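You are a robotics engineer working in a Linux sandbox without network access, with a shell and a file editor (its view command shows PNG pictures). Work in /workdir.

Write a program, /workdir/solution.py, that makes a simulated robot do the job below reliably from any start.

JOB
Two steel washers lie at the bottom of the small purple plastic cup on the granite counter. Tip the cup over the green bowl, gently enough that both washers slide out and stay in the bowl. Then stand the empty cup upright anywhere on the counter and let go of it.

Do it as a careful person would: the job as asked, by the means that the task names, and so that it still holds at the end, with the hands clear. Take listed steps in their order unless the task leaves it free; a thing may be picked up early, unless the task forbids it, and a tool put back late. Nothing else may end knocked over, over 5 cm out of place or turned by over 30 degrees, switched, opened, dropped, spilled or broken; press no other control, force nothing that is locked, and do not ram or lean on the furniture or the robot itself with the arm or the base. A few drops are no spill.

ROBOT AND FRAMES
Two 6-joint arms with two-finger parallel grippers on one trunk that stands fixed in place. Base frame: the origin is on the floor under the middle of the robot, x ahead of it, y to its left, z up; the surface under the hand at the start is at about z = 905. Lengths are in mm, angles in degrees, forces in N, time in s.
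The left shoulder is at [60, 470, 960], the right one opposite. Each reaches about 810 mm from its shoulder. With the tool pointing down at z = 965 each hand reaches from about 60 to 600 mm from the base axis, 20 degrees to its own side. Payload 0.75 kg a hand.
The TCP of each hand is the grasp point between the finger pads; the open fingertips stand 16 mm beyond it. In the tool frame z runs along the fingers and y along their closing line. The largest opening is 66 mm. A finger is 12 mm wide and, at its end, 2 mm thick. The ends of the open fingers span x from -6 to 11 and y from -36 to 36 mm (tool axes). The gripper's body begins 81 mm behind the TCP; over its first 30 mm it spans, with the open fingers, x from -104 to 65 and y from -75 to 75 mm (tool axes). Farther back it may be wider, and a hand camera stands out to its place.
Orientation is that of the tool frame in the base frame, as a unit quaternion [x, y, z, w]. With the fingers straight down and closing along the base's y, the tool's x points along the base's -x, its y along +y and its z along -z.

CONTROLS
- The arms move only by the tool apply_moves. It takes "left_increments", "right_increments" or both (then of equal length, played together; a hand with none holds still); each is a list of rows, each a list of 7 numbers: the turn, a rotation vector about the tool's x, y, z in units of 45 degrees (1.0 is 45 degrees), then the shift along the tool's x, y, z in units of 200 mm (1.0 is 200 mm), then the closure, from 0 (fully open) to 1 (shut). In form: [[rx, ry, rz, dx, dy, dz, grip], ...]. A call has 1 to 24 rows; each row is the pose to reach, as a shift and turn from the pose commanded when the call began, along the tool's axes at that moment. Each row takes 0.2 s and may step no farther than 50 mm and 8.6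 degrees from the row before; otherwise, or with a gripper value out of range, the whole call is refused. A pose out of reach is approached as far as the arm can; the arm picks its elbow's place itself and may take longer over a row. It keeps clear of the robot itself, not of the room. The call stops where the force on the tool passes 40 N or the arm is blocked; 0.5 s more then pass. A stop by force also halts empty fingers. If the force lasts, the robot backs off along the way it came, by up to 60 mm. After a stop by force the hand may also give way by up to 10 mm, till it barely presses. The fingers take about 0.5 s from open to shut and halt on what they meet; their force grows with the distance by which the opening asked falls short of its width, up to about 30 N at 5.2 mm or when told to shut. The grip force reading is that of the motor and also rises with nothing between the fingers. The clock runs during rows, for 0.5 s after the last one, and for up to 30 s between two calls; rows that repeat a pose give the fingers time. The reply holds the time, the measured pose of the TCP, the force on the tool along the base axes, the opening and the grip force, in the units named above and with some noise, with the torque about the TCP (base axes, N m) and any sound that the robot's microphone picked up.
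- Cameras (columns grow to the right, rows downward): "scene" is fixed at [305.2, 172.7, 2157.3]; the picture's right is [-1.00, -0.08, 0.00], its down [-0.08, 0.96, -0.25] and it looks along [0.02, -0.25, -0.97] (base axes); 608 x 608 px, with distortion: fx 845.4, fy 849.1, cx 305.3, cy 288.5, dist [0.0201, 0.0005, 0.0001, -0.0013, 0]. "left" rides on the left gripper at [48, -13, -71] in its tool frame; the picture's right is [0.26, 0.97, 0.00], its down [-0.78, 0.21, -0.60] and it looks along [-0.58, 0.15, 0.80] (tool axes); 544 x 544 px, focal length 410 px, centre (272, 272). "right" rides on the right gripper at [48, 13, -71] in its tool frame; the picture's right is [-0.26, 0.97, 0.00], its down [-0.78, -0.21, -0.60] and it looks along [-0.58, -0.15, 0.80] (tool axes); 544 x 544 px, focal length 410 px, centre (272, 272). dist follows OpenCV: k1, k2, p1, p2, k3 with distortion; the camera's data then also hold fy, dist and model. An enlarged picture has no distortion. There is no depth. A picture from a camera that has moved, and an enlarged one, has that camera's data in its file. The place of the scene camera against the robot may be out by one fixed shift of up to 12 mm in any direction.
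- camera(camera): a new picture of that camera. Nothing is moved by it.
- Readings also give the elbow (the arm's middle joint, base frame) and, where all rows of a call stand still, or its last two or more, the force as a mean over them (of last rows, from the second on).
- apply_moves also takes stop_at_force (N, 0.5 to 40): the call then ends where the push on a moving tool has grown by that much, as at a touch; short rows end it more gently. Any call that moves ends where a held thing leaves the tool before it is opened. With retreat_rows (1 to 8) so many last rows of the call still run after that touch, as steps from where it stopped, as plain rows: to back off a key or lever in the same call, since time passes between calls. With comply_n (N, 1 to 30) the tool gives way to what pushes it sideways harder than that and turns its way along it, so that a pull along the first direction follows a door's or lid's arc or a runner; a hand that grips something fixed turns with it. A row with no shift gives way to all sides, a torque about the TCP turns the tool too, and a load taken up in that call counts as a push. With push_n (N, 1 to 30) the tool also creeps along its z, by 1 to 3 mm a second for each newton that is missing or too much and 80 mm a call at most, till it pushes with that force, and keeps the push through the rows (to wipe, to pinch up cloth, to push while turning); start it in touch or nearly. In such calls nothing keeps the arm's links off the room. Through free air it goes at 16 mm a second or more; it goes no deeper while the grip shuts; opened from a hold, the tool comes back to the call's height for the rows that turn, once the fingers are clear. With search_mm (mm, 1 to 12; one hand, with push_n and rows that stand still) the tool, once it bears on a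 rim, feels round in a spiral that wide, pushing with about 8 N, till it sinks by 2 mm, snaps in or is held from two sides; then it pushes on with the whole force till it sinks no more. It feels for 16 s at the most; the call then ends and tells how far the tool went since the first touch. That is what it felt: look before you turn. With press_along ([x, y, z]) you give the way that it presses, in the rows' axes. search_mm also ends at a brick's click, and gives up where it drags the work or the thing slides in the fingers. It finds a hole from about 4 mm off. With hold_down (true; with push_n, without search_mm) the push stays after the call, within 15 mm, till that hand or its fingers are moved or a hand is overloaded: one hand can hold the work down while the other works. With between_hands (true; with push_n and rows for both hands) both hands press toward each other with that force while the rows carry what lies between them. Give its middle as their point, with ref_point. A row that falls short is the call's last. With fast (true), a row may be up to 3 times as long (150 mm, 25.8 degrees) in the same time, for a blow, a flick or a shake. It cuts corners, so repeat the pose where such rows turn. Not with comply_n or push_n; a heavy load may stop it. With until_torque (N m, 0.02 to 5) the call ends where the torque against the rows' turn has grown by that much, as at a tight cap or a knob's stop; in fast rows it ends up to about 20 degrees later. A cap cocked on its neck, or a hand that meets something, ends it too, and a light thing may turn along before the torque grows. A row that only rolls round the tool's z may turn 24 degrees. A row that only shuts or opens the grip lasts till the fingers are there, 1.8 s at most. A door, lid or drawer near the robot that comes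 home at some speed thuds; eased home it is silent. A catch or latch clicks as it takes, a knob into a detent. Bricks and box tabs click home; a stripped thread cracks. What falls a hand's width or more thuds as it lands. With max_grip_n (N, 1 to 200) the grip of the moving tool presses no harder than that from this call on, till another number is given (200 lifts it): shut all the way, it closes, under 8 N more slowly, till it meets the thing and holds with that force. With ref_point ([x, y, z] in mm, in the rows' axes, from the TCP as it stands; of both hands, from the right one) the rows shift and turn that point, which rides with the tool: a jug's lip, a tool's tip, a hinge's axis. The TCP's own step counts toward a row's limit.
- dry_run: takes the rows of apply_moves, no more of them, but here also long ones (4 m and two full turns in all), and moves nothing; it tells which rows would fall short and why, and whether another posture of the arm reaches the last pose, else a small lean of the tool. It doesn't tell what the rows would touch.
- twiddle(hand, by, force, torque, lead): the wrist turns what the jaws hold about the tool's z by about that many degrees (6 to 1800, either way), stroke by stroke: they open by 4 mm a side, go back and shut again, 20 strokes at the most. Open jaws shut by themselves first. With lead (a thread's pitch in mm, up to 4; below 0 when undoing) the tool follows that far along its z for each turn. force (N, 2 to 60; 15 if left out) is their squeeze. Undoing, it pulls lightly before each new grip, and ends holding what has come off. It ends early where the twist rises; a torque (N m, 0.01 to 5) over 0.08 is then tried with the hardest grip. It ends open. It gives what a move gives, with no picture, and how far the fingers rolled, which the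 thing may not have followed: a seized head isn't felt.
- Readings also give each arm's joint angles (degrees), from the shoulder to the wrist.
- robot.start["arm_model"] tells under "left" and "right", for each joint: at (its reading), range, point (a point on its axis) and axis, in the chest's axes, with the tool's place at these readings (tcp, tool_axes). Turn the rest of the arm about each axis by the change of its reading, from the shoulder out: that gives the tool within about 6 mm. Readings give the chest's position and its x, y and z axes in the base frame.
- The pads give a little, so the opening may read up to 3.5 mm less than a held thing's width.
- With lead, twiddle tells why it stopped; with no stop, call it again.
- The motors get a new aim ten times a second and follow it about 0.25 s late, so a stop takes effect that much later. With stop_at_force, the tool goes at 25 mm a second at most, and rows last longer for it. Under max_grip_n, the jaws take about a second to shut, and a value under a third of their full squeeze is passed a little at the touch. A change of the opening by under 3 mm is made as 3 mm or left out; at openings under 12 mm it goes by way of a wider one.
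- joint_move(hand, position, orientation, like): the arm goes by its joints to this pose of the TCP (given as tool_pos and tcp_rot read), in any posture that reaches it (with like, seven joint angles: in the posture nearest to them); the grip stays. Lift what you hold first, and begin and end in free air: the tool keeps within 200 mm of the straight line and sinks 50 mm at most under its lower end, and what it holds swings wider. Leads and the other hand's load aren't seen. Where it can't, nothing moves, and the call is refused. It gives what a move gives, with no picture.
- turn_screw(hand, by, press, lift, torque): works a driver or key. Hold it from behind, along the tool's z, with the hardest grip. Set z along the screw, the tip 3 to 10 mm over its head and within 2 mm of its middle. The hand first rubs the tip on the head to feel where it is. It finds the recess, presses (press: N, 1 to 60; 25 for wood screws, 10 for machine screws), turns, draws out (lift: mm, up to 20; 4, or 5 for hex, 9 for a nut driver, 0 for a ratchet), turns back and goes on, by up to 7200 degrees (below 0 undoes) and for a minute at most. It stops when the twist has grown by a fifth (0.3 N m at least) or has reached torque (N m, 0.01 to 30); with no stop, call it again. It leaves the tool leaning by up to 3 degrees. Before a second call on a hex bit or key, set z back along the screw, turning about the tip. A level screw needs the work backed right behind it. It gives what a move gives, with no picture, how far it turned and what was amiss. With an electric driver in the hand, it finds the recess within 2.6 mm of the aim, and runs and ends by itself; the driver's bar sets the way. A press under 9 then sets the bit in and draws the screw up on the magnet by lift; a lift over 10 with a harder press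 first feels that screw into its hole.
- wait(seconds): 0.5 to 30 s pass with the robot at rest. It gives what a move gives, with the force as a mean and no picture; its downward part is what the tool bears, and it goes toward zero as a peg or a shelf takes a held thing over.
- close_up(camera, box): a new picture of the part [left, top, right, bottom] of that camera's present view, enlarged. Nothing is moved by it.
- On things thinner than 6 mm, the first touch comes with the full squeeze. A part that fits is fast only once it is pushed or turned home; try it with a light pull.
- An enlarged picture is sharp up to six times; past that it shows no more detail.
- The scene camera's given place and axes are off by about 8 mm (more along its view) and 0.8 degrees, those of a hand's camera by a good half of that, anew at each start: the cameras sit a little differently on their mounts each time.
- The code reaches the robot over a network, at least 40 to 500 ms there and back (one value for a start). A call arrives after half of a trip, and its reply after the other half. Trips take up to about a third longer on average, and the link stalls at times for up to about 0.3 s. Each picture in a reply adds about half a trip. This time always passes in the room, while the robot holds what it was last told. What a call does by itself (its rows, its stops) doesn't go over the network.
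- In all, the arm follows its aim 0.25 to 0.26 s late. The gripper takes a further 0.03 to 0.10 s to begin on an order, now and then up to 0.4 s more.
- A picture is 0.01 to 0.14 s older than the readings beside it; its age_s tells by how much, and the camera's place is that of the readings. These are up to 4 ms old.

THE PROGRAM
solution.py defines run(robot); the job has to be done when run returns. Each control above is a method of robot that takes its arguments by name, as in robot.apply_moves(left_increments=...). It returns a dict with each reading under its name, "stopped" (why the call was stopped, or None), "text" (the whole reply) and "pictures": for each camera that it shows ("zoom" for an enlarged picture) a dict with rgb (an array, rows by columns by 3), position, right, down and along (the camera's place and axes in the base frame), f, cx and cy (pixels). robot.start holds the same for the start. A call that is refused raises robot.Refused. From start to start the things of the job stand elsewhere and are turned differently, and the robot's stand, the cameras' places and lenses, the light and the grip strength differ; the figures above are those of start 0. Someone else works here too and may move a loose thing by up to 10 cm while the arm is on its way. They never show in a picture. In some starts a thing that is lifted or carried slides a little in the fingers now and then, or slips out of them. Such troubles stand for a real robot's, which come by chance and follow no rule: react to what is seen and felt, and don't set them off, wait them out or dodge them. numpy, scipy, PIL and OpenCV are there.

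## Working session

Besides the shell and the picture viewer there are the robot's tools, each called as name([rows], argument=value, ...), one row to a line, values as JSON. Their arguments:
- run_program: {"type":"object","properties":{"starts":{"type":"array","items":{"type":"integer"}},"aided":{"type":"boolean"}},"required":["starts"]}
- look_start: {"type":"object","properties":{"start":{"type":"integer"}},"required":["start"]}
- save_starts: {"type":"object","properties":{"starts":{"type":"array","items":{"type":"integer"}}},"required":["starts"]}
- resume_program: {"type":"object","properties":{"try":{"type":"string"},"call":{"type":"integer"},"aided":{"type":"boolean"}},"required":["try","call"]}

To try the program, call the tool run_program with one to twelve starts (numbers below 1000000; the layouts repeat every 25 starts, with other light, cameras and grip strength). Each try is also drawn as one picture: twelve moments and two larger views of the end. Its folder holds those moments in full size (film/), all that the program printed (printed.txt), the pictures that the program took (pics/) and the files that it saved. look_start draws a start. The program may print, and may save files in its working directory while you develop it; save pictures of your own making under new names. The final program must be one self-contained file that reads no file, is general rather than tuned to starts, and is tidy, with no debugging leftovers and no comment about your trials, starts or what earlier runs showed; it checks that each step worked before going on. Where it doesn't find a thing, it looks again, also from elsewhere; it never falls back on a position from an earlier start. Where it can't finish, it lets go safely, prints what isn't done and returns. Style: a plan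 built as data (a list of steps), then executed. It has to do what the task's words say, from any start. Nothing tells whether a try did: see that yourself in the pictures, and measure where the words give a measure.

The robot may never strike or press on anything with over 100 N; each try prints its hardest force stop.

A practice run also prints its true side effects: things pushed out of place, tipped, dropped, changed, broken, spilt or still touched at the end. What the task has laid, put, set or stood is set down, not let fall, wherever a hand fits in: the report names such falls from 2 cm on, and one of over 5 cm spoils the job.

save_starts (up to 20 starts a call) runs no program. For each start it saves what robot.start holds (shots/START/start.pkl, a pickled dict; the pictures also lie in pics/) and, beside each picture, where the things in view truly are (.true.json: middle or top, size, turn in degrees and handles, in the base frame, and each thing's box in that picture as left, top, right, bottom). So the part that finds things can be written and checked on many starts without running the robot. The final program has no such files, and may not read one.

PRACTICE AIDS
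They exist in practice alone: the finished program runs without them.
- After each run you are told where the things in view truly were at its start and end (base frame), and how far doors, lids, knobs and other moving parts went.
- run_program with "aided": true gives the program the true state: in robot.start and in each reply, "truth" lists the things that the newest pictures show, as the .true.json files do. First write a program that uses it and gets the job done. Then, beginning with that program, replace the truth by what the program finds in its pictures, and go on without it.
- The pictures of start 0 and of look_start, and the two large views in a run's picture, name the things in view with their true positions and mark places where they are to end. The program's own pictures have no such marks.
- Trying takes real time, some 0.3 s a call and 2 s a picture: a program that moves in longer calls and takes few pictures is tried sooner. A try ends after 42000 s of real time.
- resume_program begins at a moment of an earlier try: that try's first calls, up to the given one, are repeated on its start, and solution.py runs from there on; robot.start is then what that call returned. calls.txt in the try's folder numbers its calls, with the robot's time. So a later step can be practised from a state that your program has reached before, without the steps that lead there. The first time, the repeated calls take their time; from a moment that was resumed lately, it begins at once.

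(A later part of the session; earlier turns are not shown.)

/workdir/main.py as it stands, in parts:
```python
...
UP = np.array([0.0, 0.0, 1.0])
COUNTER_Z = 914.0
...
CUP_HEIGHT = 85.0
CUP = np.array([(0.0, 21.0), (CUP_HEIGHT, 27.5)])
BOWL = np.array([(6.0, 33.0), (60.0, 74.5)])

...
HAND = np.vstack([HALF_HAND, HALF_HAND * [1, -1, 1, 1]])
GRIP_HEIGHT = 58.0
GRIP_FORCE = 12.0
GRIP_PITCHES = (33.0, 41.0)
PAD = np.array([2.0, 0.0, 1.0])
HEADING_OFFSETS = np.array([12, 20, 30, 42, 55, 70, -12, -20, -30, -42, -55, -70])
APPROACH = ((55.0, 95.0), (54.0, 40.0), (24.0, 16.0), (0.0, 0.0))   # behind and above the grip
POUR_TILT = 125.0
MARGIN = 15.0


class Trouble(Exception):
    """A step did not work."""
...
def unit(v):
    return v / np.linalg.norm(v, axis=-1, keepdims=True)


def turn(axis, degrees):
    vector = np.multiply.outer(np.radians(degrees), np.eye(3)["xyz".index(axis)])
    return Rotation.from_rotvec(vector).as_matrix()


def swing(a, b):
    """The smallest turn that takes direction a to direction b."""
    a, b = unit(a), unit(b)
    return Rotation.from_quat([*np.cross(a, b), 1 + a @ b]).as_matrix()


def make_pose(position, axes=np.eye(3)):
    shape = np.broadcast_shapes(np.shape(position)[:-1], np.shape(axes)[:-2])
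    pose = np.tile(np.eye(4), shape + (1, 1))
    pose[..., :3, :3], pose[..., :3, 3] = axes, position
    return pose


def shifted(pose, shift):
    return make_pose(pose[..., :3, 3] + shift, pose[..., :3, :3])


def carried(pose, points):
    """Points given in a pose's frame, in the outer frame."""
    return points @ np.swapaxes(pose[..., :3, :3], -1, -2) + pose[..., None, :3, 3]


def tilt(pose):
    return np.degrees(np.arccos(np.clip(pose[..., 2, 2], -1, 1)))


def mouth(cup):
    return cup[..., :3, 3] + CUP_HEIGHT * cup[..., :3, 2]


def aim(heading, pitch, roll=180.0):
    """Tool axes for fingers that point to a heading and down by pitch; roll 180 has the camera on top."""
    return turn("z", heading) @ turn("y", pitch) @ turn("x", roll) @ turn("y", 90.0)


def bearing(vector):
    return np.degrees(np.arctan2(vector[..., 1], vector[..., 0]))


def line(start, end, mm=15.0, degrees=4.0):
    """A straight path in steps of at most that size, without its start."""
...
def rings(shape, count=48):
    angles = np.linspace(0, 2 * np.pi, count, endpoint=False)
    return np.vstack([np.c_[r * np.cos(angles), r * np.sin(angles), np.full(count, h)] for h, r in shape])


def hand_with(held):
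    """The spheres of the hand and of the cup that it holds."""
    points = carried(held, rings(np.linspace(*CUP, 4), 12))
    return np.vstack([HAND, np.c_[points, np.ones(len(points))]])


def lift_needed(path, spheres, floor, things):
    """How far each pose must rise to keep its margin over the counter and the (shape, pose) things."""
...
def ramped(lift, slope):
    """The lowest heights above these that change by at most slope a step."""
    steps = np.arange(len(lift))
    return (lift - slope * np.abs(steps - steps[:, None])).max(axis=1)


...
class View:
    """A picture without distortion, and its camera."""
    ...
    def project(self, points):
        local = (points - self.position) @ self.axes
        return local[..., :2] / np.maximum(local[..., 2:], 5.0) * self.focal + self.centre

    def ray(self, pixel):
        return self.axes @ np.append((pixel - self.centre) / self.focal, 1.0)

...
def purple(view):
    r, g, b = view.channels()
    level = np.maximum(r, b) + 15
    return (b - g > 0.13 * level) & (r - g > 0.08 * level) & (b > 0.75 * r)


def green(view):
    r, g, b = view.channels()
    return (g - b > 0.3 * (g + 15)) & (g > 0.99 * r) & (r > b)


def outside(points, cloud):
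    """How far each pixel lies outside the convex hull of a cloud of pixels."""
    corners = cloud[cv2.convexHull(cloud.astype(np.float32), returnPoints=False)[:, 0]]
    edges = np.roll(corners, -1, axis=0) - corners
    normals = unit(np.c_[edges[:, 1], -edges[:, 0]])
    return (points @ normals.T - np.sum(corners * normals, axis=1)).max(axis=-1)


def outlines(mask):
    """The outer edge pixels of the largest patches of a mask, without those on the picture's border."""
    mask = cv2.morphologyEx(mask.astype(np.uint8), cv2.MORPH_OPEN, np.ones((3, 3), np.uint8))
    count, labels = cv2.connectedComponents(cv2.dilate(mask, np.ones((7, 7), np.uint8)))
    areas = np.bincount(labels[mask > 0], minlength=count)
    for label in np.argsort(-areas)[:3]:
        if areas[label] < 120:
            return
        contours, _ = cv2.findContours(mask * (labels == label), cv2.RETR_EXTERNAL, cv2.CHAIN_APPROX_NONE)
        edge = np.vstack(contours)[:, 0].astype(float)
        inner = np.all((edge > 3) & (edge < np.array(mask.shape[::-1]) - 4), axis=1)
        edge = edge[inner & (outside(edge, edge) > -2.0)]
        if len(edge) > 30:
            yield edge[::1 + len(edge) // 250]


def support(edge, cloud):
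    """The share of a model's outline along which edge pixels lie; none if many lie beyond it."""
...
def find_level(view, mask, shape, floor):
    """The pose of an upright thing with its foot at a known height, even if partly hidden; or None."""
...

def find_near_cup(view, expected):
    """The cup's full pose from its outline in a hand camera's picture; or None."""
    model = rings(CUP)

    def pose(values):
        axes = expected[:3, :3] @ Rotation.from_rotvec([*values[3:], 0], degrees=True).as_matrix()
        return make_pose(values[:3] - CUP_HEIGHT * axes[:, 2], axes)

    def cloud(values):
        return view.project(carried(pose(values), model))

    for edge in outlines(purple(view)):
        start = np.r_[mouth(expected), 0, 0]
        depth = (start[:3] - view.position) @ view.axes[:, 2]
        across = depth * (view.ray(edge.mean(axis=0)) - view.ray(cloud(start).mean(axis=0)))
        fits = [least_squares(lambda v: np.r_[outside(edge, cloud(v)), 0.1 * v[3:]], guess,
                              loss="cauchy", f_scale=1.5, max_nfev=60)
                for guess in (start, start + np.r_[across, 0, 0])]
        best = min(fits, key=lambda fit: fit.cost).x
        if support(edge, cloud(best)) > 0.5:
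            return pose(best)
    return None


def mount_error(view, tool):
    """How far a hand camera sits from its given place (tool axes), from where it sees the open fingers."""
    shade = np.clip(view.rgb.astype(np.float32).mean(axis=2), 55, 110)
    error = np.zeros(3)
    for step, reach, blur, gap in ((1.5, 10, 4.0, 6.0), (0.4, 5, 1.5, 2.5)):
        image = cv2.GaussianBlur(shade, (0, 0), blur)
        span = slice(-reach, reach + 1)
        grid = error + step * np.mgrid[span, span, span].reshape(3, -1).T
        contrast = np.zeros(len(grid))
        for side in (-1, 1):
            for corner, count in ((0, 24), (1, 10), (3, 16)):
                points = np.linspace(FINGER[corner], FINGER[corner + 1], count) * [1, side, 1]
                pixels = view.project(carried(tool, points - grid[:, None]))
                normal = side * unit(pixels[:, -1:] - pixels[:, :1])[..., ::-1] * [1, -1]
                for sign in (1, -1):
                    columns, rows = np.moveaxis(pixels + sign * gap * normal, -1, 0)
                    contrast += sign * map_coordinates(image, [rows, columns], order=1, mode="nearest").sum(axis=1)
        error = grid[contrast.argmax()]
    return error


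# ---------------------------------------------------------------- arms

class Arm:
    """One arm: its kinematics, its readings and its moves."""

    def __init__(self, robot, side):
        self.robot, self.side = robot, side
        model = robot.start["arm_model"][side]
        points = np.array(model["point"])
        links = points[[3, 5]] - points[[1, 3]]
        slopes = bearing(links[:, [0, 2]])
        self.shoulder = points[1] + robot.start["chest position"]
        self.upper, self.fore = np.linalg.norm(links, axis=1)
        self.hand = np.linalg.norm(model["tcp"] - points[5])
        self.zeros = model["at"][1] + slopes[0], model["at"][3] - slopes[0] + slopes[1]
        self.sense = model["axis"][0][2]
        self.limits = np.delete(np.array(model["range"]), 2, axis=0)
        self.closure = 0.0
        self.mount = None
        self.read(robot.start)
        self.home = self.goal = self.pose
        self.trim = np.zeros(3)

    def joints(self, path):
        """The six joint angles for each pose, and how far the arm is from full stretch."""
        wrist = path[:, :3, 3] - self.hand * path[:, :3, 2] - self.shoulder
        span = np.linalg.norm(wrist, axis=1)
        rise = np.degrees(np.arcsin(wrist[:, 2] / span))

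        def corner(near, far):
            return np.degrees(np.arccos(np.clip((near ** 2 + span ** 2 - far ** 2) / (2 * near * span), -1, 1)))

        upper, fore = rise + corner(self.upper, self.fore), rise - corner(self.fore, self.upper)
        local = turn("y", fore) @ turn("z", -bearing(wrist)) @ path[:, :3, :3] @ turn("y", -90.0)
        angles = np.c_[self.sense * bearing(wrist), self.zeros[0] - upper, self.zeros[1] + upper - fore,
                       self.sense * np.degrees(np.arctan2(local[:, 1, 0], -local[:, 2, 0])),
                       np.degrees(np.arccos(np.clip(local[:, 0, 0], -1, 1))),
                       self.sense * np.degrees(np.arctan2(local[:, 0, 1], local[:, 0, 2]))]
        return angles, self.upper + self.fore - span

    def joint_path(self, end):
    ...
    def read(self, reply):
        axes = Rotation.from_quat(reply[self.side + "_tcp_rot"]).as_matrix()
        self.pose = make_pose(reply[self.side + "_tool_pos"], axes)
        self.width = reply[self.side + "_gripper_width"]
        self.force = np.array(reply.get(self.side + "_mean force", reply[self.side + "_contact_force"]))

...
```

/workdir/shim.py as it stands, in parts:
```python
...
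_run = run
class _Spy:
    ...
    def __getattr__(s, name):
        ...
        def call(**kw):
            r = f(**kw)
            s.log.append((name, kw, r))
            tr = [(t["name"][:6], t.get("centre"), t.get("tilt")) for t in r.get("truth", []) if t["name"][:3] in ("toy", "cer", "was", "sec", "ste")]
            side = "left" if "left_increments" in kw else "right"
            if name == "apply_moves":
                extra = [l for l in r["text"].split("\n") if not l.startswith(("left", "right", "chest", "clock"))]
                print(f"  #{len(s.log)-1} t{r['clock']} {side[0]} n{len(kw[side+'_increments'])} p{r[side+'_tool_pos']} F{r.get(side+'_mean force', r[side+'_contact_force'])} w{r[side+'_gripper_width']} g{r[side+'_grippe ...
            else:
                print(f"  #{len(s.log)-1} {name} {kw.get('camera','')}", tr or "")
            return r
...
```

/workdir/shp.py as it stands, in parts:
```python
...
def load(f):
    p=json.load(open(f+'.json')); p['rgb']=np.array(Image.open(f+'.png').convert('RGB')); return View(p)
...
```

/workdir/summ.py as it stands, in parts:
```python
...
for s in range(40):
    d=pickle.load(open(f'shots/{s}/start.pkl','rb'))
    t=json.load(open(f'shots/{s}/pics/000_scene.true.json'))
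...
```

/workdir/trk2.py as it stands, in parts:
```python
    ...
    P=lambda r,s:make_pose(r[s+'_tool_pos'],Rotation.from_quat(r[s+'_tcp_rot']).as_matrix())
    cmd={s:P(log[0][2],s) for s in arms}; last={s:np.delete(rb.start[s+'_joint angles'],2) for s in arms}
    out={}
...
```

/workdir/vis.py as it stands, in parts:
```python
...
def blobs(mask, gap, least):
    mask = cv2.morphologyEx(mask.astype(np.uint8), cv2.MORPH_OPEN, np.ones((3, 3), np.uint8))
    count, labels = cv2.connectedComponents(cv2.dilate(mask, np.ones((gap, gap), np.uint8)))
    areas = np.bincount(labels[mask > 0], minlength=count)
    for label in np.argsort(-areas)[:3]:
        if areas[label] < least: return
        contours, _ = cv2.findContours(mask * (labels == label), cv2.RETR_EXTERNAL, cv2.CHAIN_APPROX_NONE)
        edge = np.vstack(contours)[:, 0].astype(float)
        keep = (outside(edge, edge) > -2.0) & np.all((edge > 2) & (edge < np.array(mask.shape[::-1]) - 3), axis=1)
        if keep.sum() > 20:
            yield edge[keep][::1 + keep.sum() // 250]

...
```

```bash
cd /workdir && python3 - <<'E'
import pickle
for s in range(40):
    d=pickle.load(open(f'shots/{s}/start.pkl','rb'))
    for side in('left','right'):
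        if abs(d[side+'_joint angles'][0])>1 or abs(d[side+'_tool_pos'][2]-1158)>3: print(s,side,d[side+'_tool_pos'],d[side+'_joint angles'])
s=open('main.py').read()
a=s.index('# ---------------------------------------------------------------- arms')
s=s[:a]
s=s.replace('BOWL = np.array([(6.0, 33.0), (60.0, 74.5)])','BOWL = np.array([(16.0, 36.0), (60.0, 74.5)])')
s=s.replace('GRIP_PITCHES = (33.0, 41.0)','GRIP_PITCHES = (33.0, 42.0, 52.0)')
s=s.replace('POUR_TILT = 125.0\nMARGIN = 15.0\n','''POUR_TILTS = (113.0, 130.0)
MARGIN = 15.0
ATTEMPTS = 7

# How far the joints rest from their command when they fall and rise; refined from the readings.
LAG = np.array([(0.2, 0.0, 0.4, 0.0, 0.3, 0.4), (-0.1, -1.5, -0.4, 0.0, -0.1, -0.2)])
SHOULDER_LAG_PER_MM = np.array([0.0043, 0.0028])
''')
s=s.replace('''def outlines(mask):
    """The outer edge pixels of the largest patches of a mask, without those on the picture's border."""''','''def outlines(mask, gap=7):
    """The outer edge pixels of the largest patches of a mask; patches less than gap apart count as one."""''').replace('np.ones((7, 7), np.uint8)','np.ones((gap, gap), np.uint8)')
a=s.index('def find_near_cup'); b=s.index('def mount_error')
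s=s[:a]+'''def find_near(view, mask, shape, expected, stiffness, gap=7):
    """A thing's full pose from its outline at close range, or None; stiffness holds its axis."""
    model, height = rings(shape), shape[-1, 0]

    def pose(values):
        axes = expected[:3, :3] @ Rotation.from_rotvec([*values[3:], 0], degrees=True).as_matrix()
        return make_pose(values[:3] - height * axes[:, 2], axes)

    def cloud(values):
        return view.project(carried(pose(values), model))

    start = np.r_[expected[:3, 3] + height * expected[:3, 2], 0, 0]
    depth = (start[:3] - view.position) @ view.axes[:, 2]
    for edge in outlines(mask, gap):
        across = depth * (view.ray(edge.mean(axis=0)) - view.ray(cloud(start).mean(axis=0)))
        fits = [least_squares(lambda v: np.r_[outside(edge, cloud(v)), np.repeat(stiffness * v[3:], 20) / 20],
                              guess, loss="cauchy", f_scale=1.5, max_nfev=60)
                for guess in (start, start + np.r_[across, 0, 0])]
        best = min(fits, key=lambda fit: fit.cost).x
        if support(edge, cloud(best)) > 0.3:
            return pose(best)
    return None


def top_view(view, pose, height, radius):
    """The picture as seen from above in a plane of a thing, one pixel a millimetre."""
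    grid = np.moveaxis(np.mgrid[-radius:radius + 1, -radius:radius + 1], 0, -1)
    pixels = view.project(carried(pose, np.dstack([grid, np.full(grid.shape[:2], height)])))
    smooth = cv2.GaussianBlur(view.rgb.astype(np.float32), (0, 0), 1.0)
    return cv2.remap(smooth, pixels.astype(np.float32), None, cv2.INTER_LINEAR)


def bare_counter(view, place, sample):
    """Whether the counter round a place has the same colour as it has round a sample place."""
    def colours(point):
        patch = top_view(view, make_pose(point), 0.0, 60)[:120, :120]
        return np.log(cv2.resize(patch, (4, 4), interpolation=cv2.INTER_AREA).reshape(-1, 3) + 1)

    change = colours(place) - np.median(colours(sample), axis=0)
    return np.abs(change).max() < 0.5 and np.ptp(change, axis=1).max() < 0.2


'''+s[b:]
s+='''# ---------------------------------------------------------------- arms

class Arm:
    """One arm: its kinematics, its readings and its moves."""

    def __init__(self, robot, side):
        self.robot, self.side = robot, side
        model = robot.start["arm_model"][side]
        points = np.array(model["point"])
        self.sense = np.sign(model["axis"][0][2])
        links = (points[[3, 5]] - points[[1, 3]]) @ turn("z", self.sense * model["at"][0])
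        slopes = bearing(links[:, [0, 2]])
        self.shoulder = points[1] + robot.start["chest position"]
        self.upper, self.fore = np.linalg.norm(links, axis=1)
        self.hand = np.linalg.norm(model["tcp"] - points[5])
        self.zeros = model["at"][1] + slopes[0], model["at"][3] - slopes[0] + slopes[1]
        self.limits = np.delete(np.array(model["range"]), 2, axis=0)
        self.lag, self.rising = LAG.copy(), np.zeros(6, int)
        self.closure = 0.0
        self.mount = None
        self.read(robot.start)
        self.goal = self.command = self.pose
        self.rest = make_pose(self.shoulder + [240, 0, 220], aim(0.0, 90.0, 0.0))

    def joints(self, path):
        """The six joint angles for each pose, and how far the arm is from full stretch."""
        wrist = path[:, :3, 3] - self.hand * path[:, :3, 2] - self.shoulder
        span = np.linalg.norm(wrist, axis=1)
        rise = np.degrees(np.arcsin(wrist[:, 2] / span))

        def corner(near, far):
            return np.degrees(np.arccos(np.clip((near ** 2 + span ** 2 - far ** 2) / (2 * near * span), -1, 1)))

        upper, fore = rise + corner(self.upper, self.fore), rise - corner(self.fore, self.upper)
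        local = turn("y", fore) @ turn("z", -bearing(wrist)) @ path[:, :3, :3] @ turn("y", -90.0)
        angles = np.c_[self.sense * bearing(wrist), self.zeros[0] - upper, self.zeros[1] + upper - fore,
                       self.sense * np.degrees(np.arctan2(local[:, 1, 0], -local[:, 2, 0])),
                       np.degrees(np.arccos(np.clip(local[:, 0, 0], -1, 1))),
                       self.sense * np.degrees(np.arctan2(local[:, 0, 1], local[:, 0, 2]))]
        return angles, self.upper + self.fore - span

    def poses(self, angles):
        """The pose of the tool for each row of joint angles."""
        upper = turn("z", self.sense * angles[:, 0]) @ turn("y", angles[:, 1] - self.zeros[0])
        fore = upper @ turn("y", angles[:, 2] - self.zeros[1])
        axes = fore @ turn("x", self.sense * angles[:, 3]) @ aim(0.0, angles[:, 4], self.sense * angles[:, 5])
        wrist = self.shoulder + self.upper * upper[:, :, 0] + self.fore * fore[:, :, 0]
        return make_pose(wrist + self.hand * axes[:, :, 2], axes)

    def strain(self, path):
        """A cost for coming near full stretch, a straight wrist or a joint's end; infinite beyond."""
        angles, slack = self.joints(path)
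        room = np.minimum(angles - self.limits[:, 0], self.limits[:, 1] - angles).min()
        slack, bend = slack.min(), angles[:, 4].min()
        if slack < 8 or bend < 14 or room < 6 or np.abs(np.diff(angles, axis=0)).max(initial=0) > 60:
            return np.inf
        return np.sum(np.maximum(0, [(70 - slack) / 30, (40 - bend) / 12, (30 - room) / 14]) ** 2)

    def headings(self, place):
        return bearing(place - self.shoulder) + HEADING_OFFSETS

    def read(self, reply):
        axes = Rotation.from_quat(reply[self.side + "_tcp_rot"]).as_matrix()
        self.pose = make_pose(reply[self.side + "_tool_pos"], axes)
        self.angles = np.delete(reply[self.side + "_joint angles"], 2)
        self.width = reply[self.side + "_gripper_width"]
        self.force = np.array(reply.get(self.side + "_mean force", reply[self.side + "_contact_force"]))

    def send(self, path, **options):
        """Command these poses as they are; a stop on the way is trouble."""
        path = np.concatenate([line(a, b, 48.0, 8.3) for a, b in zip([self.command, *path], path)])
        for first in range(0, len(path), 24):
            part = path[first:first + 24]
            steps = np.linalg.inv(self.command) @ part
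            turns = Rotation.from_matrix(steps[:, :3, :3]).as_rotvec(degrees=True)
            rows = np.c_[turns / 45, steps[:, :3, 3] / 200, np.full(len(part), self.closure)]
            reply = self.robot.apply_moves(**{self.side + "_increments": rows.tolist()}, **options)
            self.read(reply)
            if reply["stopped"]:
                self.goal = self.command = self.pose
                raise Trouble(f"the {self.side} arm was stopped: {reply['stopped']}")
            self.command = part[-1]

    def follow(self, path):
        """Move along a path, with each joint's command led ahead by what its friction holds it back."""
        for part in np.array_split(path, len(path) // 24 + 1):
            wanted = self.joints(part)[0]
            reach = np.linalg.norm((part[:, :3, 3] - 100 * part[:, :3, 2] - self.shoulder)[:, :2], axis=1)
            commands, last, turned_at = wanted.copy(), self.angles, self.angles
            for row, command, distance in zip(wanted, commands, reach):
                moves = np.abs(row - last) > 0.12
                rising = np.where(moves, row > last, self.rising)
                turned_at = np.where(rising != self.rising, last, turned_at)
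                self.rising, last = rising, np.where(moves, row, last)
                command -= self.lag[rising, range(6)]
                command[1] -= SHOULDER_LAG_PER_MM[rising[1]] * distance
            self.send(self.poses(commands))
            self.goal = part[-1]
            error = self.angles - wanted[-1]
            driven = (np.abs(last - turned_at) > 0.4) | ((error < 0) == self.rising)
            self.lag[self.rising, range(6)] += np.where(driven, 0.7 * np.clip(error, -1.5, 1.5), 0)

    def go(self, target, mm=15.0):
        """Go straight to a pose and settle there."""
        self.follow(line(self.goal, target, mm))
        for _ in range(2):
            if np.linalg.norm(target[:3, 3] - self.pose[:3, 3]) > 2.5:
                self.follow(target[None])

    def travel(self, target):
        """Go to a pose by turning all joints evenly, with the whole hand higher than the cup."""
        ends = self.joints(np.array([self.goal, target]))[0]
        change = ends[1] - ends[0]
        path = self.poses(np.linspace(*ends, int(max(np.linalg.norm(change) / 6, np.abs(change[:3]).max() / 3)) + 2))
        lift = np.maximum(lift_needed(path, HAND, COUNTER_Z + CUP_HEIGHT, []), 0)
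        lift[[0, -1]] = 0
        self.follow(shifted(path, np.outer(lift, UP))[1:])

    def grip(self, closure):
        self.closure = closure
        self.send([self.command] * 5, max_grip_n=GRIP_FORCE)

    def look(self):
        view = View(self.robot.camera(camera=self.side)["pictures"][self.side])
        if self.mount is not None:
            view.position += self.pose[:3, :3] @ self.mount
        return view


# ---------------------------------------------------------------- motion planning

def cheapest(choices):
    return min((c for c in choices if np.isfinite(c[0])), key=lambda c: c[0], default=None)


def bowl_zone(bowl):
    """The bowl as an obstacle, with room for an error in its place."""
    return [(BOWL, bowl), (BOWL + [0, 12], bowl)]


def approach_path(cup, heading, pitch):
    """The stations from the first look at the cup down to the grip."""
    lean = swing(UP, cup[:3, 2])
    axes, ahead = lean @ aim(heading, pitch), lean @ turn("z", heading)[:, 0]
    grip = cup[:3, 3] + GRIP_HEIGHT * cup[:3, 2] - axes @ PAD
    return make_pose([grip - behind * ahead + above * cup[:3, 2] for behind, above in APPROACH], axes)


def grip_cost(arm, cup, bowl, heading, pitch):
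    path = approach_path(cup, heading, pitch)
    cost = arm.strain(path) + (pitch - GRIP_PITCHES[0]) / 4
    if np.isfinite(cost) and lift_needed(path, HAND, cup[2, 3] - 8, []).max() <= 0:
        if lift_needed(path, HAND, cup[2, 3], bowl_zone(bowl))[:-1].max() <= 0:
            if lift_needed(path[-1], HAND, cup[2, 3], bowl_zone(bowl)) <= max(0, lift_needed(path[-1], HAND, cup[2, 3], [])):
                return cost
    return np.inf


def grip_choices(arm, cup, bowl, pitches=GRIP_PITCHES):
    """The (cost, heading, pitch) of the ways for an arm to take or leave the cup, the best first."""
    choices = [(grip_cost(arm, cup, bowl, heading, pitch), heading, pitch)
               for pitch in pitches for heading in arm.headings(cup[:3, 3])]
    return sorted(choice for choice in choices if np.isfinite(choice[0]))


def carry_path(start, end, held, bowl):
    """Up from start, across with the cup clear of the counter and the bowl, and down to end."""
    across = np.concatenate([[start], line(start, end, 14.0, 3.0)])
    lift = lift_needed(across, hand_with(held), bowl[2, 3] + 5, bowl_zone(bowl))
    across = shifted(across, np.outer(ramped(np.maximum(lift, 0), 14.0), UP))
    return np.concatenate([line(start, across[0], 8.0), across[1:], line(across[-1], end, 8.0)])


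def tipping_path(arm, held, bowl, heading, most):
    """From upright to a tilt of most, with the mouth as low over the bowl's middle as the hand allows."""
    pitch = np.degrees(np.arctan2(-held[2, 2], held[0, 2]))
    upright = make_pose(bowl[:3, 3] + 140 * UP, aim(heading, pitch))
    way = np.sign(arm.sense * arm.joints(upright[None])[0][0, 5])
    rolls = way * np.r_[np.arange(180, 84, -6.0), np.arange(84, 30, -2.0), np.arange(30, -1, -5.0)]
    rise = max(0.0, 2 * pitch + most - 180)
    axes = aim(heading, pitch - rise * np.clip(1 - np.abs(rolls) / 84, 0, 1), rolls)
    target = bowl[:3, 3] - 8.0 * turn("z", heading)[:, 0]
    path = make_pose(target - axes @ mouth(held), axes)
    lift = lift_needed(path, hand_with(held), bowl[2, 3], [(BOWL, bowl)])
    lift[0] = max(lift[0], CUP_HEIGHT + BOWL[-1, 0] + MARGIN + 8)
    return shifted(path, np.outer(ramped(lift, 5.0), UP))


def pour_choice(arm, start, held, bowl):
    """The (cost, heading, carry path) of the best way to pour for an arm that holds the cup; or None."""
    choices = []
    for heading in arm.headings(bowl[:3, 3]):
        tipping = tipping_path(arm, held, bowl, heading, POUR_TILTS[0])
        cost = arm.strain(tipping)
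        if np.isfinite(cost):
            carry = carry_path(start, tipping[0], held, bowl)
            choices.append((cost + arm.strain(np.concatenate([carry, tipping])) + 0.02 * len(carry), heading, carry))
    return cheapest(choices)


def direct_choice(arms, cup, bowl):
    """The (cost, arm, heading, pitch) of the best grip from which that arm can also pour; or None."""
    best = (np.inf,)
    for arm in arms:
        if np.linalg.norm(bowl[:3, 3] - arm.shoulder) > arm.upper + arm.fore + arm.hand:
            continue
        for cost, heading, pitch in grip_choices(arm, cup, bowl):
            if cost < best[0]:
                grip = approach_path(cup, heading, pitch)[-1]
                pour = pour_choice(arm, grip, np.linalg.inv(grip) @ cup, bowl)
                if pour and cost + pour[0] < best[0]:
                    best = (cost + pour[0], arm, heading, pitch)
    return cheapest([best])


def stand_choice(arm, start, held, spot, bowl, pitch):
    """The (cost, heading) of the best way for an arm that holds the cup to stand it on a spot; or None."""
    choices = []
    for cost, heading, _ in grip_choices(arm, spot, bowl, [pitch]):
        carry = carry_path(start, approach_path(spot, heading, pitch)[-1], held, bowl)
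        choices.append((cost + arm.strain(carry) + abs(heading - bearing(start[:3, 2])) / 100, heading))
    return cheapest(choices)


def relay_choice(arms, cup, bowl, spots):
    """The (cost, arm, heading, pitch, spot) for first moving the cup to where it can be poured from."""
    choices = []
    for spot in spots:
        onward = direct_choice(arms, spot, bowl)
        if onward is None:
            continue
        for arm in arms:
            for cost, heading, pitch in grip_choices(arm, cup, bowl)[:4]:
                grip = approach_path(cup, heading, pitch)[-1]
                stand = stand_choice(arm, grip, np.linalg.inv(grip) @ cup, spot, bowl, pitch)
                if stand:
                    choices.append((cost + stand[0] + 2 * onward[0], arm, heading, pitch, spot))
        if len(choices) >= 24:
            break
    return cheapest(choices)
'''
s=s.replace('''    if np.isfinite(cost) and lift_needed(path, HAND, cup[2, 3] - 8, []).max() <= 0:
        if lift_needed(path, HAND, cup[2, 3], bowl_zone(bowl))[:-1].max() <= 0:
            if lift_needed(path[-1], HAND, cup[2, 3], bowl_zone(bowl)) <= max(0, lift_needed(path[-1], HAND, cup[2, 3], [])):
                return cost
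    return np.inf
''','''    if np.isfinite(cost) and lift_needed(path, HAND, cup[2, 3], bowl_zone(bowl)).max() <= 0:
        return cost
    return np.inf
''')
open('main.py','w').write(s)
E
cat > job.py <<'E'


# ---------------------------------------------------------------- the job

class Job:
    """What is known of the cup and the bowl, and the steps that work on them."""

    def __init__(self, robot):
        self.robot = robot
        self.arms = [Arm(robot, side) for side in ("left", "right")]
        self.overview = View(robot.start["pictures"]["scene"])
        self.offset = np.zeros(3)       # from the scene camera's places to those of the working hand
        self.cup = self.bowl = None     # where they were last seen standing
        self.sample = None              # a place on the counter, as the scene camera has it
        self.arm = self.heading = self.pitch = None
        self.held = None                # the cup in the tool frame
        self.pour_heading = None
        self.emptied = self.stood = self.in_bowl = False

    # Finding things

    def sight(self, view, offset):
        """The (cup, bowl) that a distant picture shows, None for what it doesn't."""
        found = (find_level(view, purple(view), CUP, COUNTER_Z), find_level(view, green(view), BOWL, COUNTER_Z))
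        return [None if pose is None else shifted(pose, offset) for pose in found]

    def scene(self):
        return self.sight(View(self.robot.camera(camera="scene")["pictures"]["scene"]), self.offset)

    def vantages(self):
        """Sightings from the scene camera, then from the hands as they move out over the counter."""
        yield self.scene()
        for arm in self.arms:
            for ahead, inward, heading in ((240, 120, 35.0), (280, 330, 20.0)):
                place = arm.shoulder + [ahead, arm.sense * inward, 260]
                arm.travel(make_pose(place, aim(arm.sense * heading, 90.0, 0.0)))
                yield self.scene()
                yield self.sight(arm.look(), 0.0)
            arm.travel(arm.rest)

    def survey(self):
        """Find the cup and the bowl afresh."""
        cup = bowl = None
        for new_cup, new_bowl in self.vantages():
            cup, bowl = new_cup if cup is None else cup, new_bowl if bowl is None else bowl
            if cup is not None and bowl is not None:
                self.cup, self.bowl = cup, bowl
                if self.sample is None:
                    self.sample = cup[:3, 3] - self.offset
                print("survey", cup[:3, 3], bowl[:3, 3])  #D
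                return
        raise Trouble("no upright cup was found" if cup is None else "the bowl was not found")

    def spots(self):
        """Free places on the counter, the nearest to the cup's last place first."""
        grid = np.mgrid[-4:5, -4:5, 0:1].reshape(3, -1).T * 45.0
        for shift in grid[np.argsort(np.linalg.norm(grid, axis=1))]:
            place = self.cup[:3, 3] + shift
            if np.linalg.norm((place - self.bowl[:3, 3])[:2]) > BOWL[-1, 1] + CUP[-1, 1] + MARGIN:
                if not shift.any() or bare_counter(self.overview, place - self.offset, self.sample):
                    yield make_pose(place)

    def see_cup(self, expected, stiffness):
        view = self.arm.look()
        cup = find_near(view, purple(view), CUP, expected, stiffness)
        if cup is None:
            raise Trouble("the hand camera does not show the cup")
        print("cup", mouth(cup), cup[:3, 2] * 57.3)  #D
        return cup

    def holding(self):
        return self.arm.closure > 0 and 2 * CUP[0, 1] - 6 < self.arm.width < 2 * CUP[-1, 1] + 4

    def check_hold(self):
        """Make sure that the cup is in the fingers, and note how it sits there."""
        if not self.holding():
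            raise Trouble("the cup is not in the fingers")
        view = self.arm.look()
        cup = find_near(view, purple(view), CUP, self.arm.pose @ self.held, 0.5)
        if cup is not None:
            self.held = np.linalg.inv(self.arm.pose) @ cup
            print("held", mouth(self.held), self.held[:3, 2] * 57.3, "centre", cup[:3, 3] + 42.5 * cup[:3, 2], tilt(cup).round(1))  #D
        else:  #D
            print("held unseen")  #D
        return view

    # Steps

    def go_to_cup(self, arm, heading, pitch):
        """Bring the hand over the cup and check that the cup and the bowl still allow this grip."""
        for other in self.arms:
            if other is not arm and np.linalg.norm((other.goal - other.rest)[:3, 3]) > 60:
                other.travel(other.rest)
        self.arm, self.heading, self.pitch = arm, heading, pitch
        arm.travel(approach_path(self.cup, heading, pitch)[0])
        if arm.mount is None:
            arm.mount = mount_error(arm.look(), arm.pose)
            print("mount", arm.mount)  #D
        far_cup, far_bowl = self.scene()
        cup = self.see_cup(make_pose(self.cup[:3, 3]), 5.0)
        if np.linalg.norm(mouth(cup) - mouth(self.cup)) > 50:
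            raise Trouble("the cup is no longer where it was")
        self.adopt(make_pose(mouth(cup) - CUP_HEIGHT * UP), self.cup if far_cup is None else far_cup,
                   self.bowl if far_bowl is None else far_bowl)

    def adopt(self, cup, old_cup, old_bowl):
        """Take a closer measure of the cup, and correct the bowl's place by as much."""
        change = mouth(cup) - mouth(old_cup)
        self.offset = self.offset + change
        self.cup, self.bowl = cup, shifted(old_bowl, change)

    def close_in(self):
        """Go down round the cup station by station, steering by the hand camera."""
        arm = self.arm
        for station in (1, 2, 3):
            path = approach_path(self.cup, self.heading, self.pitch)
            if lift_needed(path, HAND, self.cup[2, 3], [(BOWL, self.bowl)]).max() > 6 or arm.joints(path)[1].min() < 2:
                raise Trouble("the way to the cup is not free")
            arm.go(path[station], 10.0)
            cup = self.see_cup(self.cup, 0.5)
            if np.linalg.norm(mouth(cup) - mouth(self.cup)) > 18 or tilt(cup) > 14:
                raise Trouble("the cup has moved")
            self.adopt(cup, self.cup, self.bowl)
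        grip = approach_path(self.cup, self.heading, self.pitch)[-1]
        if np.linalg.norm((grip - arm.pose)[:3, 3]) > 3:
            arm.go(grip, 10.0)

    def grip_cup(self):
        self.arm.grip(1.0)
        self.held, self.stood = np.linalg.inv(self.arm.pose) @ self.cup, False
        self.check_hold()

    def carry_to_bowl(self):
        far_bowl = self.scene()[1]
        if far_bowl is not None:
            self.bowl = far_bowl
        for _ in range(3):
            choice = pour_choice(self.arm, self.arm.goal, self.held, self.bowl)
            if choice is None:
                raise Trouble("this arm cannot pour into the bowl")
            _, self.pour_heading, carry = choice
            print("pour", choice[:2], self.bowl[:3, 3])  #D
            self.arm.follow(carry)
            view = self.check_hold()
            bowl = find_near(view, green(view), BOWL, self.bowl, 5.0, gap=301)
            print("bowl", None if bowl is None else (bowl[:3, 3], bowl[:3, 2] * 57.3))  #D
            if bowl is None or abs(bowl[2, 3] - self.bowl[2, 3]) > 25:
                bowl = self.scene()[1]
            if bowl is None:
                raise Trouble("the bowl is not under the cup")
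            moved = np.linalg.norm((bowl - self.bowl)[:2, 3])
            self.bowl = make_pose(bowl[:3, 3])
            if moved < 25:
                return
        raise Trouble("the cup could not be brought over the bowl")

    def tip(self):
        """Tip the cup slowly until the washers are out, and right it."""
        arm = self.arm
        for most in POUR_TILTS[:1]:
            path = tipping_path(arm, self.held, self.bowl, self.pour_heading, most)
            arm.go(path[0], 10.0)
            brink = np.argmax(tilt(path @ self.held) > 65)
            arm.follow(path[1:brink])
            self.check_hold()
            for part in np.array_split(path[brink:], 3):
                arm.follow(part)
            self.check_hold()
            arm.follow(shifted(np.concatenate([path[:brink:-2], path[brink::-1]]), 12 * UP))
            self.check_hold()
            arm.follow(line(arm.goal, make_pose(path[0, :3, 3] + 35 * UP, aim(self.pour_heading, self.pitch - 15))))
            self.check_hold()
        self.emptied = True

    def set_down(self, spot=None):
        """Carry the cup to a free spot and lower it until the counter takes it."""
        arm = self.arm
        for spot in self.spots() if spot is None else [spot]:
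            choice = stand_choice(arm, arm.goal, self.held, spot, self.bowl, self.pitch)
            if choice:
                break
        else:
            raise Trouble("there is no free spot for the cup")
        self.heading = choice[1]
        self.cup = make_pose([*spot[:2, 3], self.cup[2, 3]], self.cup[:3, :3])

        def standing(height):
            axes = approach_path(self.cup, self.heading, self.pitch)[-1, :3, :3]
            axes = swing(axes @ self.held[:3, 2], self.cup[:3, 2]) @ axes
            return make_pose(self.cup[:3, 3] + height * UP - axes @ self.held[:3, 3], axes)

        arm.follow(carry_path(arm.goal, standing(22), self.held, self.bowl))
        self.check_hold()
        arm.follow(line(arm.goal, standing(12), 4.0))
        for _ in range(9):
            arm.send([shifted(arm.command, -2.0 * UP)] * 3)
            print("low", (arm.pose @ self.held)[2, 3] - self.cup[2, 3])  #D
        arm.goal = arm.pose
        self.check_hold()

    def let_go(self):
        """Open, draw back the way the hand came, and check that the cup stands."""
        arm = self.arm
        arm.grip(0.0)
        cup = self.see_cup(arm.pose @ self.held, 0.5)
        self.held = None
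        path = approach_path(cup, self.heading, self.pitch)
        arm.follow(np.concatenate([line(arm.goal, path[2], 7.0), line(path[2], path[1], 10.0), line(path[1], path[0])]))
        cup = self.see_cup(cup, 5.0)
        self.stood = True

    def look_into_cup(self):
        arm = self.arm
        arm.go(shifted(arm.goal, 45 * unit(arm.goal[:3, 2] * [1, 1, 0]) + 10 * UP))
        arm.look()
        self.in_bowl = True

    def withdraw(self):
        self.arm.travel(self.arm.rest)

    def make_safe(self):
        """After trouble: stand the cup if it is still in the hand, open and rise."""
        arm = self.arm
        if arm is None:
            return
        if self.holding():
            self.set_down()
            self.let_go()
            return
        if arm.closure > 0:
            arm.grip(0.0)
        arm.go(shifted(arm.goal, max(0, lift_needed(arm.goal, HAND, COUNTER_Z + CUP_HEIGHT, [])) * UP))
        arm.look()  #D


def make_plan(job):
    """The steps for the cup and the bowl as they stand: a list of (name, step, arguments)."""
    choice = direct_choice(job.arms, job.cup, job.bowl)
    if choice:
        work = [("carry the cup to the bowl", job.carry_to_bowl, ()),
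                ("tip the cup", job.tip, ()),
                ("set the cup down", job.set_down, ()),
                ("let go of the cup", job.let_go, ()),
                ("look into the cup", job.look_into_cup, ())]
    else:
        choice = relay_choice(job.arms, job.cup, job.bowl, job.spots())
        if choice is None:
            raise Trouble("no arm can bring the cup to the bowl")
        work = [("move the cup within reach", job.set_down, choice[4:]),
                ("let go of the cup", job.let_go, ())]
    print("plan", round(choice[0], 1), choice[1].side, choice[2:4], [c[:3, 3] for c in choice[4:]])  #D
    return [("go to the cup", job.go_to_cup, choice[1:4]),
            ("close in on the cup", job.close_in, ()),
            ("grip the cup", job.grip_cup, ()),
            *work,
            ("withdraw", job.withdraw, ())]


def run(robot):
    job = Job(robot)
    for _ in range(2):
        name = "plan"
        try:
            job.survey()
            for name, step, arguments in make_plan(job):
                print("==", name)  #D
                step(*arguments)
        except (Trouble, robot.Refused) as trouble:
            print(f"Could not {name}: {trouble}")
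            try:
                job.make_safe()
            except (Trouble, robot.Refused) as trouble:
                print(f"Could not make safe: {trouble}")
        if job.emptied and job.stood:
            break
    print("lag", job.arm.lag)  #D
E
cat main.py job.py shim.py > solution.py; cat > t1.py <<'E'
import pickle,time,json,sys
from solution import *
np.set_printoptions(precision=0,suppress=True)
class R:
    def camera(s,camera): return s.start
for s in range(40):
    r=R(); r.start=pickle.load(open(f'shots/{s}/start.pkl','rb'))
    t=time.time(); j=Job(r); print(s,end=' ')
    j.cup,j.bowl=j.scene(); j.sample=j.cup[:3,3]
    print(len(list(j.spots())),end=' ')
    try: make_plan(j)
    except Trouble as e: print(e)
    if time.time()-t>1.5: print('  time',time.time()-t)
E
python3 t1.py
```

```text
1 right [297.6, -294.5, 1233.0] [36.4, -1.8, 0.0, 57.1, 0.0, 125.0, 36.3]
14 right [312.2, -279.6, 1230.6] [37.1, 2.4, 0.0, 52.4, -0.1, 125.5, 37.1]
17 right [307.4, -284.3, 1231.9] [36.9, 1.1, 0.0, 53.7, 0.0, 125.5, 36.8]
20 right [297.4, -294.9, 1231.9] [36.6, -1.9, 0.0, 57.5, -0.2, 125.0, 36.4]
23 right [277.0, -313.7, 1232.5] [35.9, -7.6, 0.0, 63.7, -0.2, 124.2, 36.0]
26 right [291.2, -301.0, 1233.1] [36.2, -3.8, 0.0, 59.3, 0.0, 124.7, 36.1]
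39 right [266.3, -234.3, 1231.2] [48.9, 1.9, 0.0, 52.9, -0.1, 125.5, 48.8]
0 34 plan 2.0 right (np.float64(43.75185718625397), 33.0) []
1 28 plan 0.3 right (np.float64(-13.734833882909292), 33.0) []
2 50 plan 5.3 left (np.float64(-94.17682751253614), 33.0) []
3 36 plan 1.5 left (np.float64(-95.63995127676262), 33.0) []
4 50 plan 0.9 left (np.float64(-103.90907399636066), 33.0) [array([371., 110., 914.])]
  time 7.41566014289856
5 35 plan 3.4 left (np.float64(-80.29394859270488), 33.0) []
6 12 plan 0.4 right (np.float64(21.494107977645314), 33.0) []
7 34 plan 0.9 right (np.float64(19.93227107829197), 33.0) []
8 47 plan 0.5 left (np.float64(-101.44791432233184), 33.0) []
9 31 plan 0.4 left (np.float64(-94.95489877336391), 33.0) []
10 37 plan 7.3 right (np.float64(37.176386705798954), 33.0) []
11 33 plan 0.3 right (np.float64(8.200559906028559), 33.0) []
12 38 plan 1.9 right (np.float64(39.90897371423454), 33.0) []
13 36 plan 0.4 left (np.float64(-106.9266503767364), 33.0) []
14 40 plan 0.3 right (np.float64(-6.055217410665286), 33.0) []
15 32 plan 0.8 left (np.float64(7.279280871274089), 33.0) [array([415.,  85., 914.])]
  time 6.27252197265625
16 23 plan 0.4 right (np.float64(8.096679224397974), 33.0) []
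17 28 plan 6.9 right (np.float64(54.986964037073605), 52.0) []
18 40 plan 0.4 left (np.float64(-76.45389592349082), 33.0) []
19 22 plan 1.5 left (np.float64(-77.99572493377562), 33.0) []
20 39 plan 0.5 right (np.float64(-4.71970695681533), 33.0) []
21 10 plan 1.2 left (np.float64(-79.5056556049112), 33.0) []
22 31 plan 0.4 left (np.float64(-102.29526237534478), 33.0) []
23 34 plan 0.4 right (np.float64(-9.95588397661291), 33.0) []
24 43 plan 0.4 right (np.float64(28.2642551720185), 33.0) []
25 40 plan 0.6 right (np.float64(33.700474961244254), 33.0) []
26 26 plan 0.3 right (np.float64(0.2571013415977319), 33.0) []
27 38 plan 5.0 right (np.float64(37.07907559264413), 33.0) []
28 30 plan 1.2 left (np.float64(13.61828221491701), 33.0) []
29 55 plan 1.0 left (np.float64(-105.49994830135296), 33.0) [array([354., 106., 914.])]
  time 7.144203424453735
30 25 plan 4.3 left (np.float64(-80.1805612012343), 33.0) []
31 36 plan 0.5 right (np.float64(32.0352651343859), 33.0) []
32 28 plan 1.8 right (np.float64(20.31603512518977), 33.0) []
33 52 plan 0.5 left (np.float64(-98.40986644885433), 33.0) []
34 8 plan 0.4 left (np.float64(-95.87201055070489), 33.0) []
35 36 plan 11.0 right (np.float64(36.72918210926409), 33.0) []
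36 29 plan 0.4 right (np.float64(6.125904298605008), 33.0) []
37 40 plan 1.8 right (np.float64(39.8289121660261), 33.0) []
38 18 plan 0.4 left (np.float64(-90.47745952425029), 33.0) []
39 43 plan 0.3 right (np.float64(-7.228806370676082), 33.0) []
```

```bash
cd /workdir && python3 - <<'E'
s=open('shim.py').read()
s=s[:s.index('def run(robot)')]+'''def run(robot):
    import io, contextlib, traceback
    np.set_printoptions(precision=1, suppress=True, linewidth=200, legacy="1.25")
    spy = _Spy(robot); buf = io.StringIO()
    try:
        with contextlib.redirect_stdout(buf):
            _run(spy)
    finally:
        open("out.txt", "w").write(buf.getvalue())
        print("\\n".join(l for l in buf.getvalue().split("\\n") if l[:1].isupper()))
        _pk.dump(spy.log, open("log.pkl", "wb"))
'''
s=s.replace('''(t["name"][:6], t.get("centre"), t.get("tilt"))''','''t["name"][0]+str([int(x) for x in t["centre"]]+[t.get("tilt")]).replace(" ","")''').replace('''tr or "")''','''" ".join(tr))''').replace('''print(f"  #{len(s.log)-1} {name} {kw.get('camera','')}", " ".join(tr))''','''pass''')
s=s.replace('''            else:
                pass
''','')
s=s.replace("p{r[side+'_tool_pos']} F{r.get(side+'_mean force', r[side+'_contact_force'])} w{r[side+'_gripper_width']} g{r[side+'_gripper_force']}","z{r[side+'_tool_pos'][2]} Fz{r.get(side+'_mean force', r[side+'_contact_force'])[2]} w{r[side+'_gripper_width']}")
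open('shim.py','w').write(s)
E
cat main.py job.py shim.py > solution.py; python3 -c "import solution"
```

```text
(no output)
```

run_program(starts=[8,4,17,10], aided=true)

```text
start 8: the program ran to its end; ended at 79 s after 49 calls; force stops 0; side effects: none; picture: runs/006_start8/film.png
truly, at the start (base frame, mm): toy cup middle [450.0, 259.0, 957.0], turned -90.0 degrees; cereal bowl middle [441.0, -1.0, 944.0], turned -102.0 degrees; washer middle [450.0, 259.0, 921.0], turned -90.0 degrees; granite counter top [530.0, -50.0, 914.0], turned -90.0 degrees; toaster cancel button middle [566.0, 749.0, 961.0], slid to -0.0 (shut 0.0, open 3.0)
truly, at the end (base frame, mm): toy cup middle [452.0, 255.0, 957.0], turned -72.0 degrees; cereal bowl middle [441.0, -1.0, 944.0], turned -102.0 degrees; washer middle [435.0, -31.0, 931.0], turned -91.0 degrees; washer middle [428.0, -4.0, 931.0], turned -131.0 degrees; granite counter top [530.0, -50.0, 914.0], turned -90.0 degrees
truly, parts that move: toaster cancel button slides from 0 (shut) to 3 (open) mm: -0 at the start, -0 to -0 on the way, -0 at the end; narrow cabinet drawer slides from 0 (shut) to 400 (open) mm: 0 at the start, 0 to 0 on the way, 0 at the end

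start 4: the program ran to its end; ended at 136 s after 83 calls; force stops 0; side effects: none; picture: runs/006_start4/film.png
truly, at the start (base frame, mm): toy cup middle [450.0, 197.0, 957.0], turned -90.0 degrees; cereal bowl middle [490.0, -118.0, 944.0], turned 162.0 degrees; washer middle [450.0, 197.0, 921.0], turned -90.0 degrees; granite counter top [530.0, -50.0, 914.0], turned -90.0 degrees
truly, at the end (base frame, mm): toy cup middle [378.0, 115.0, 957.0], turned -78.0 degrees; cereal bowl middle [490.0, -118.0, 944.0], turned 162.0 degrees; washer middle [469.0, -128.0, 931.0], turned -40.0 degrees; washer middle [478.0, -130.0, 933.0], turned -42.0 degrees; granite counter top [530.0, -50.0, 914.0], turned -90.0 degrees
truly, parts that move: narrow cabinet drawer slides from 0 (shut) to 400 (open) mm: 0 at the start, 0 to 0 on the way, 0 at the end
Could not let go of the cup: the hand camera does not show the cup

start 17: the program ran to its end; ended at 83 s after 50 calls; force stops 0; side effects: none; picture: runs/006_start17/film.png
truly, at the start (base frame, mm): toy cup middle [500.0, -52.0, 957.0], turned -90.0 degrees; cereal bowl middle [423.0, -176.0, 944.0], turned -97.0 degrees; granite counter top [580.0, -50.0, 914.0], turned -90.0 degrees
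truly, at the end (base frame, mm): toy cup middle [503.0, -53.0, 957.0], turned -89.0 degrees; cereal bowl middle [423.0, -176.0, 944.0], turned -97.0 degrees; washer middle [412.0, -174.0, 931.0], turned -56.0 degrees; washer middle [430.0, -189.0, 931.0], turned 129.0 degrees; granite counter top [580.0, -50.0, 914.0], turned -90.0 degrees; dishwasher start button middle [376.0, -375.0, 835.0], slid to -0.0 (shut 0.0, open 3.0)
truly, parts that move: narrow cabinet drawer slides from 0 (shut) to 400 (open) mm: 0 at the start, 0 to 0 on the way, 0 at the end; dishwasher start button slides from 0 (shut) to 3 (open) mm: -0 at the start, -0 to -0 on the way, -0 at the end

start 10: the program ran to its end; ended at 105 s after 56 calls; force stops 0; side effects: none; picture: runs/006_start10/film.png
truly, at the start (base frame, mm): toy cup middle [544.0, 90.0, 957.0], turned -90.0 degrees; cereal bowl middle [546.0, -102.0, 944.0], turned -2.0 degrees; washer middle [544.0, 90.0, 921.0], turned -90.0 degrees; granite counter top [480.0, -50.0, 914.0], turned -90.0 degrees; narrow cabinet drawer middle [481.0, 337.0, 775.0], slid to 0.0 (shut 0.0, open 400.0)
truly, at the end (base frame, mm): toy cup middle [548.0, 89.0, 957.0], turned -91.0 degrees; cereal bowl middle [546.0, -102.0, 944.0], turned -2.0 degrees; washer middle [547.0, -114.0, 932.0], turned 86.0 degrees; washer middle [527.0, -121.0, 931.0], turned -155.0 degrees; granite counter top [480.0, -50.0, 914.0], turned -90.0 degrees; narrow cabinet drawer middle [481.0, 337.0, 775.0], slid to 0.0 (shut 0.0, open 400.0)
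truly, parts that move: narrow cabinet drawer slides from 0 (shut) to 400 (open) mm: 0 at the start, 0 to 0 on the way, 0 at the end
```

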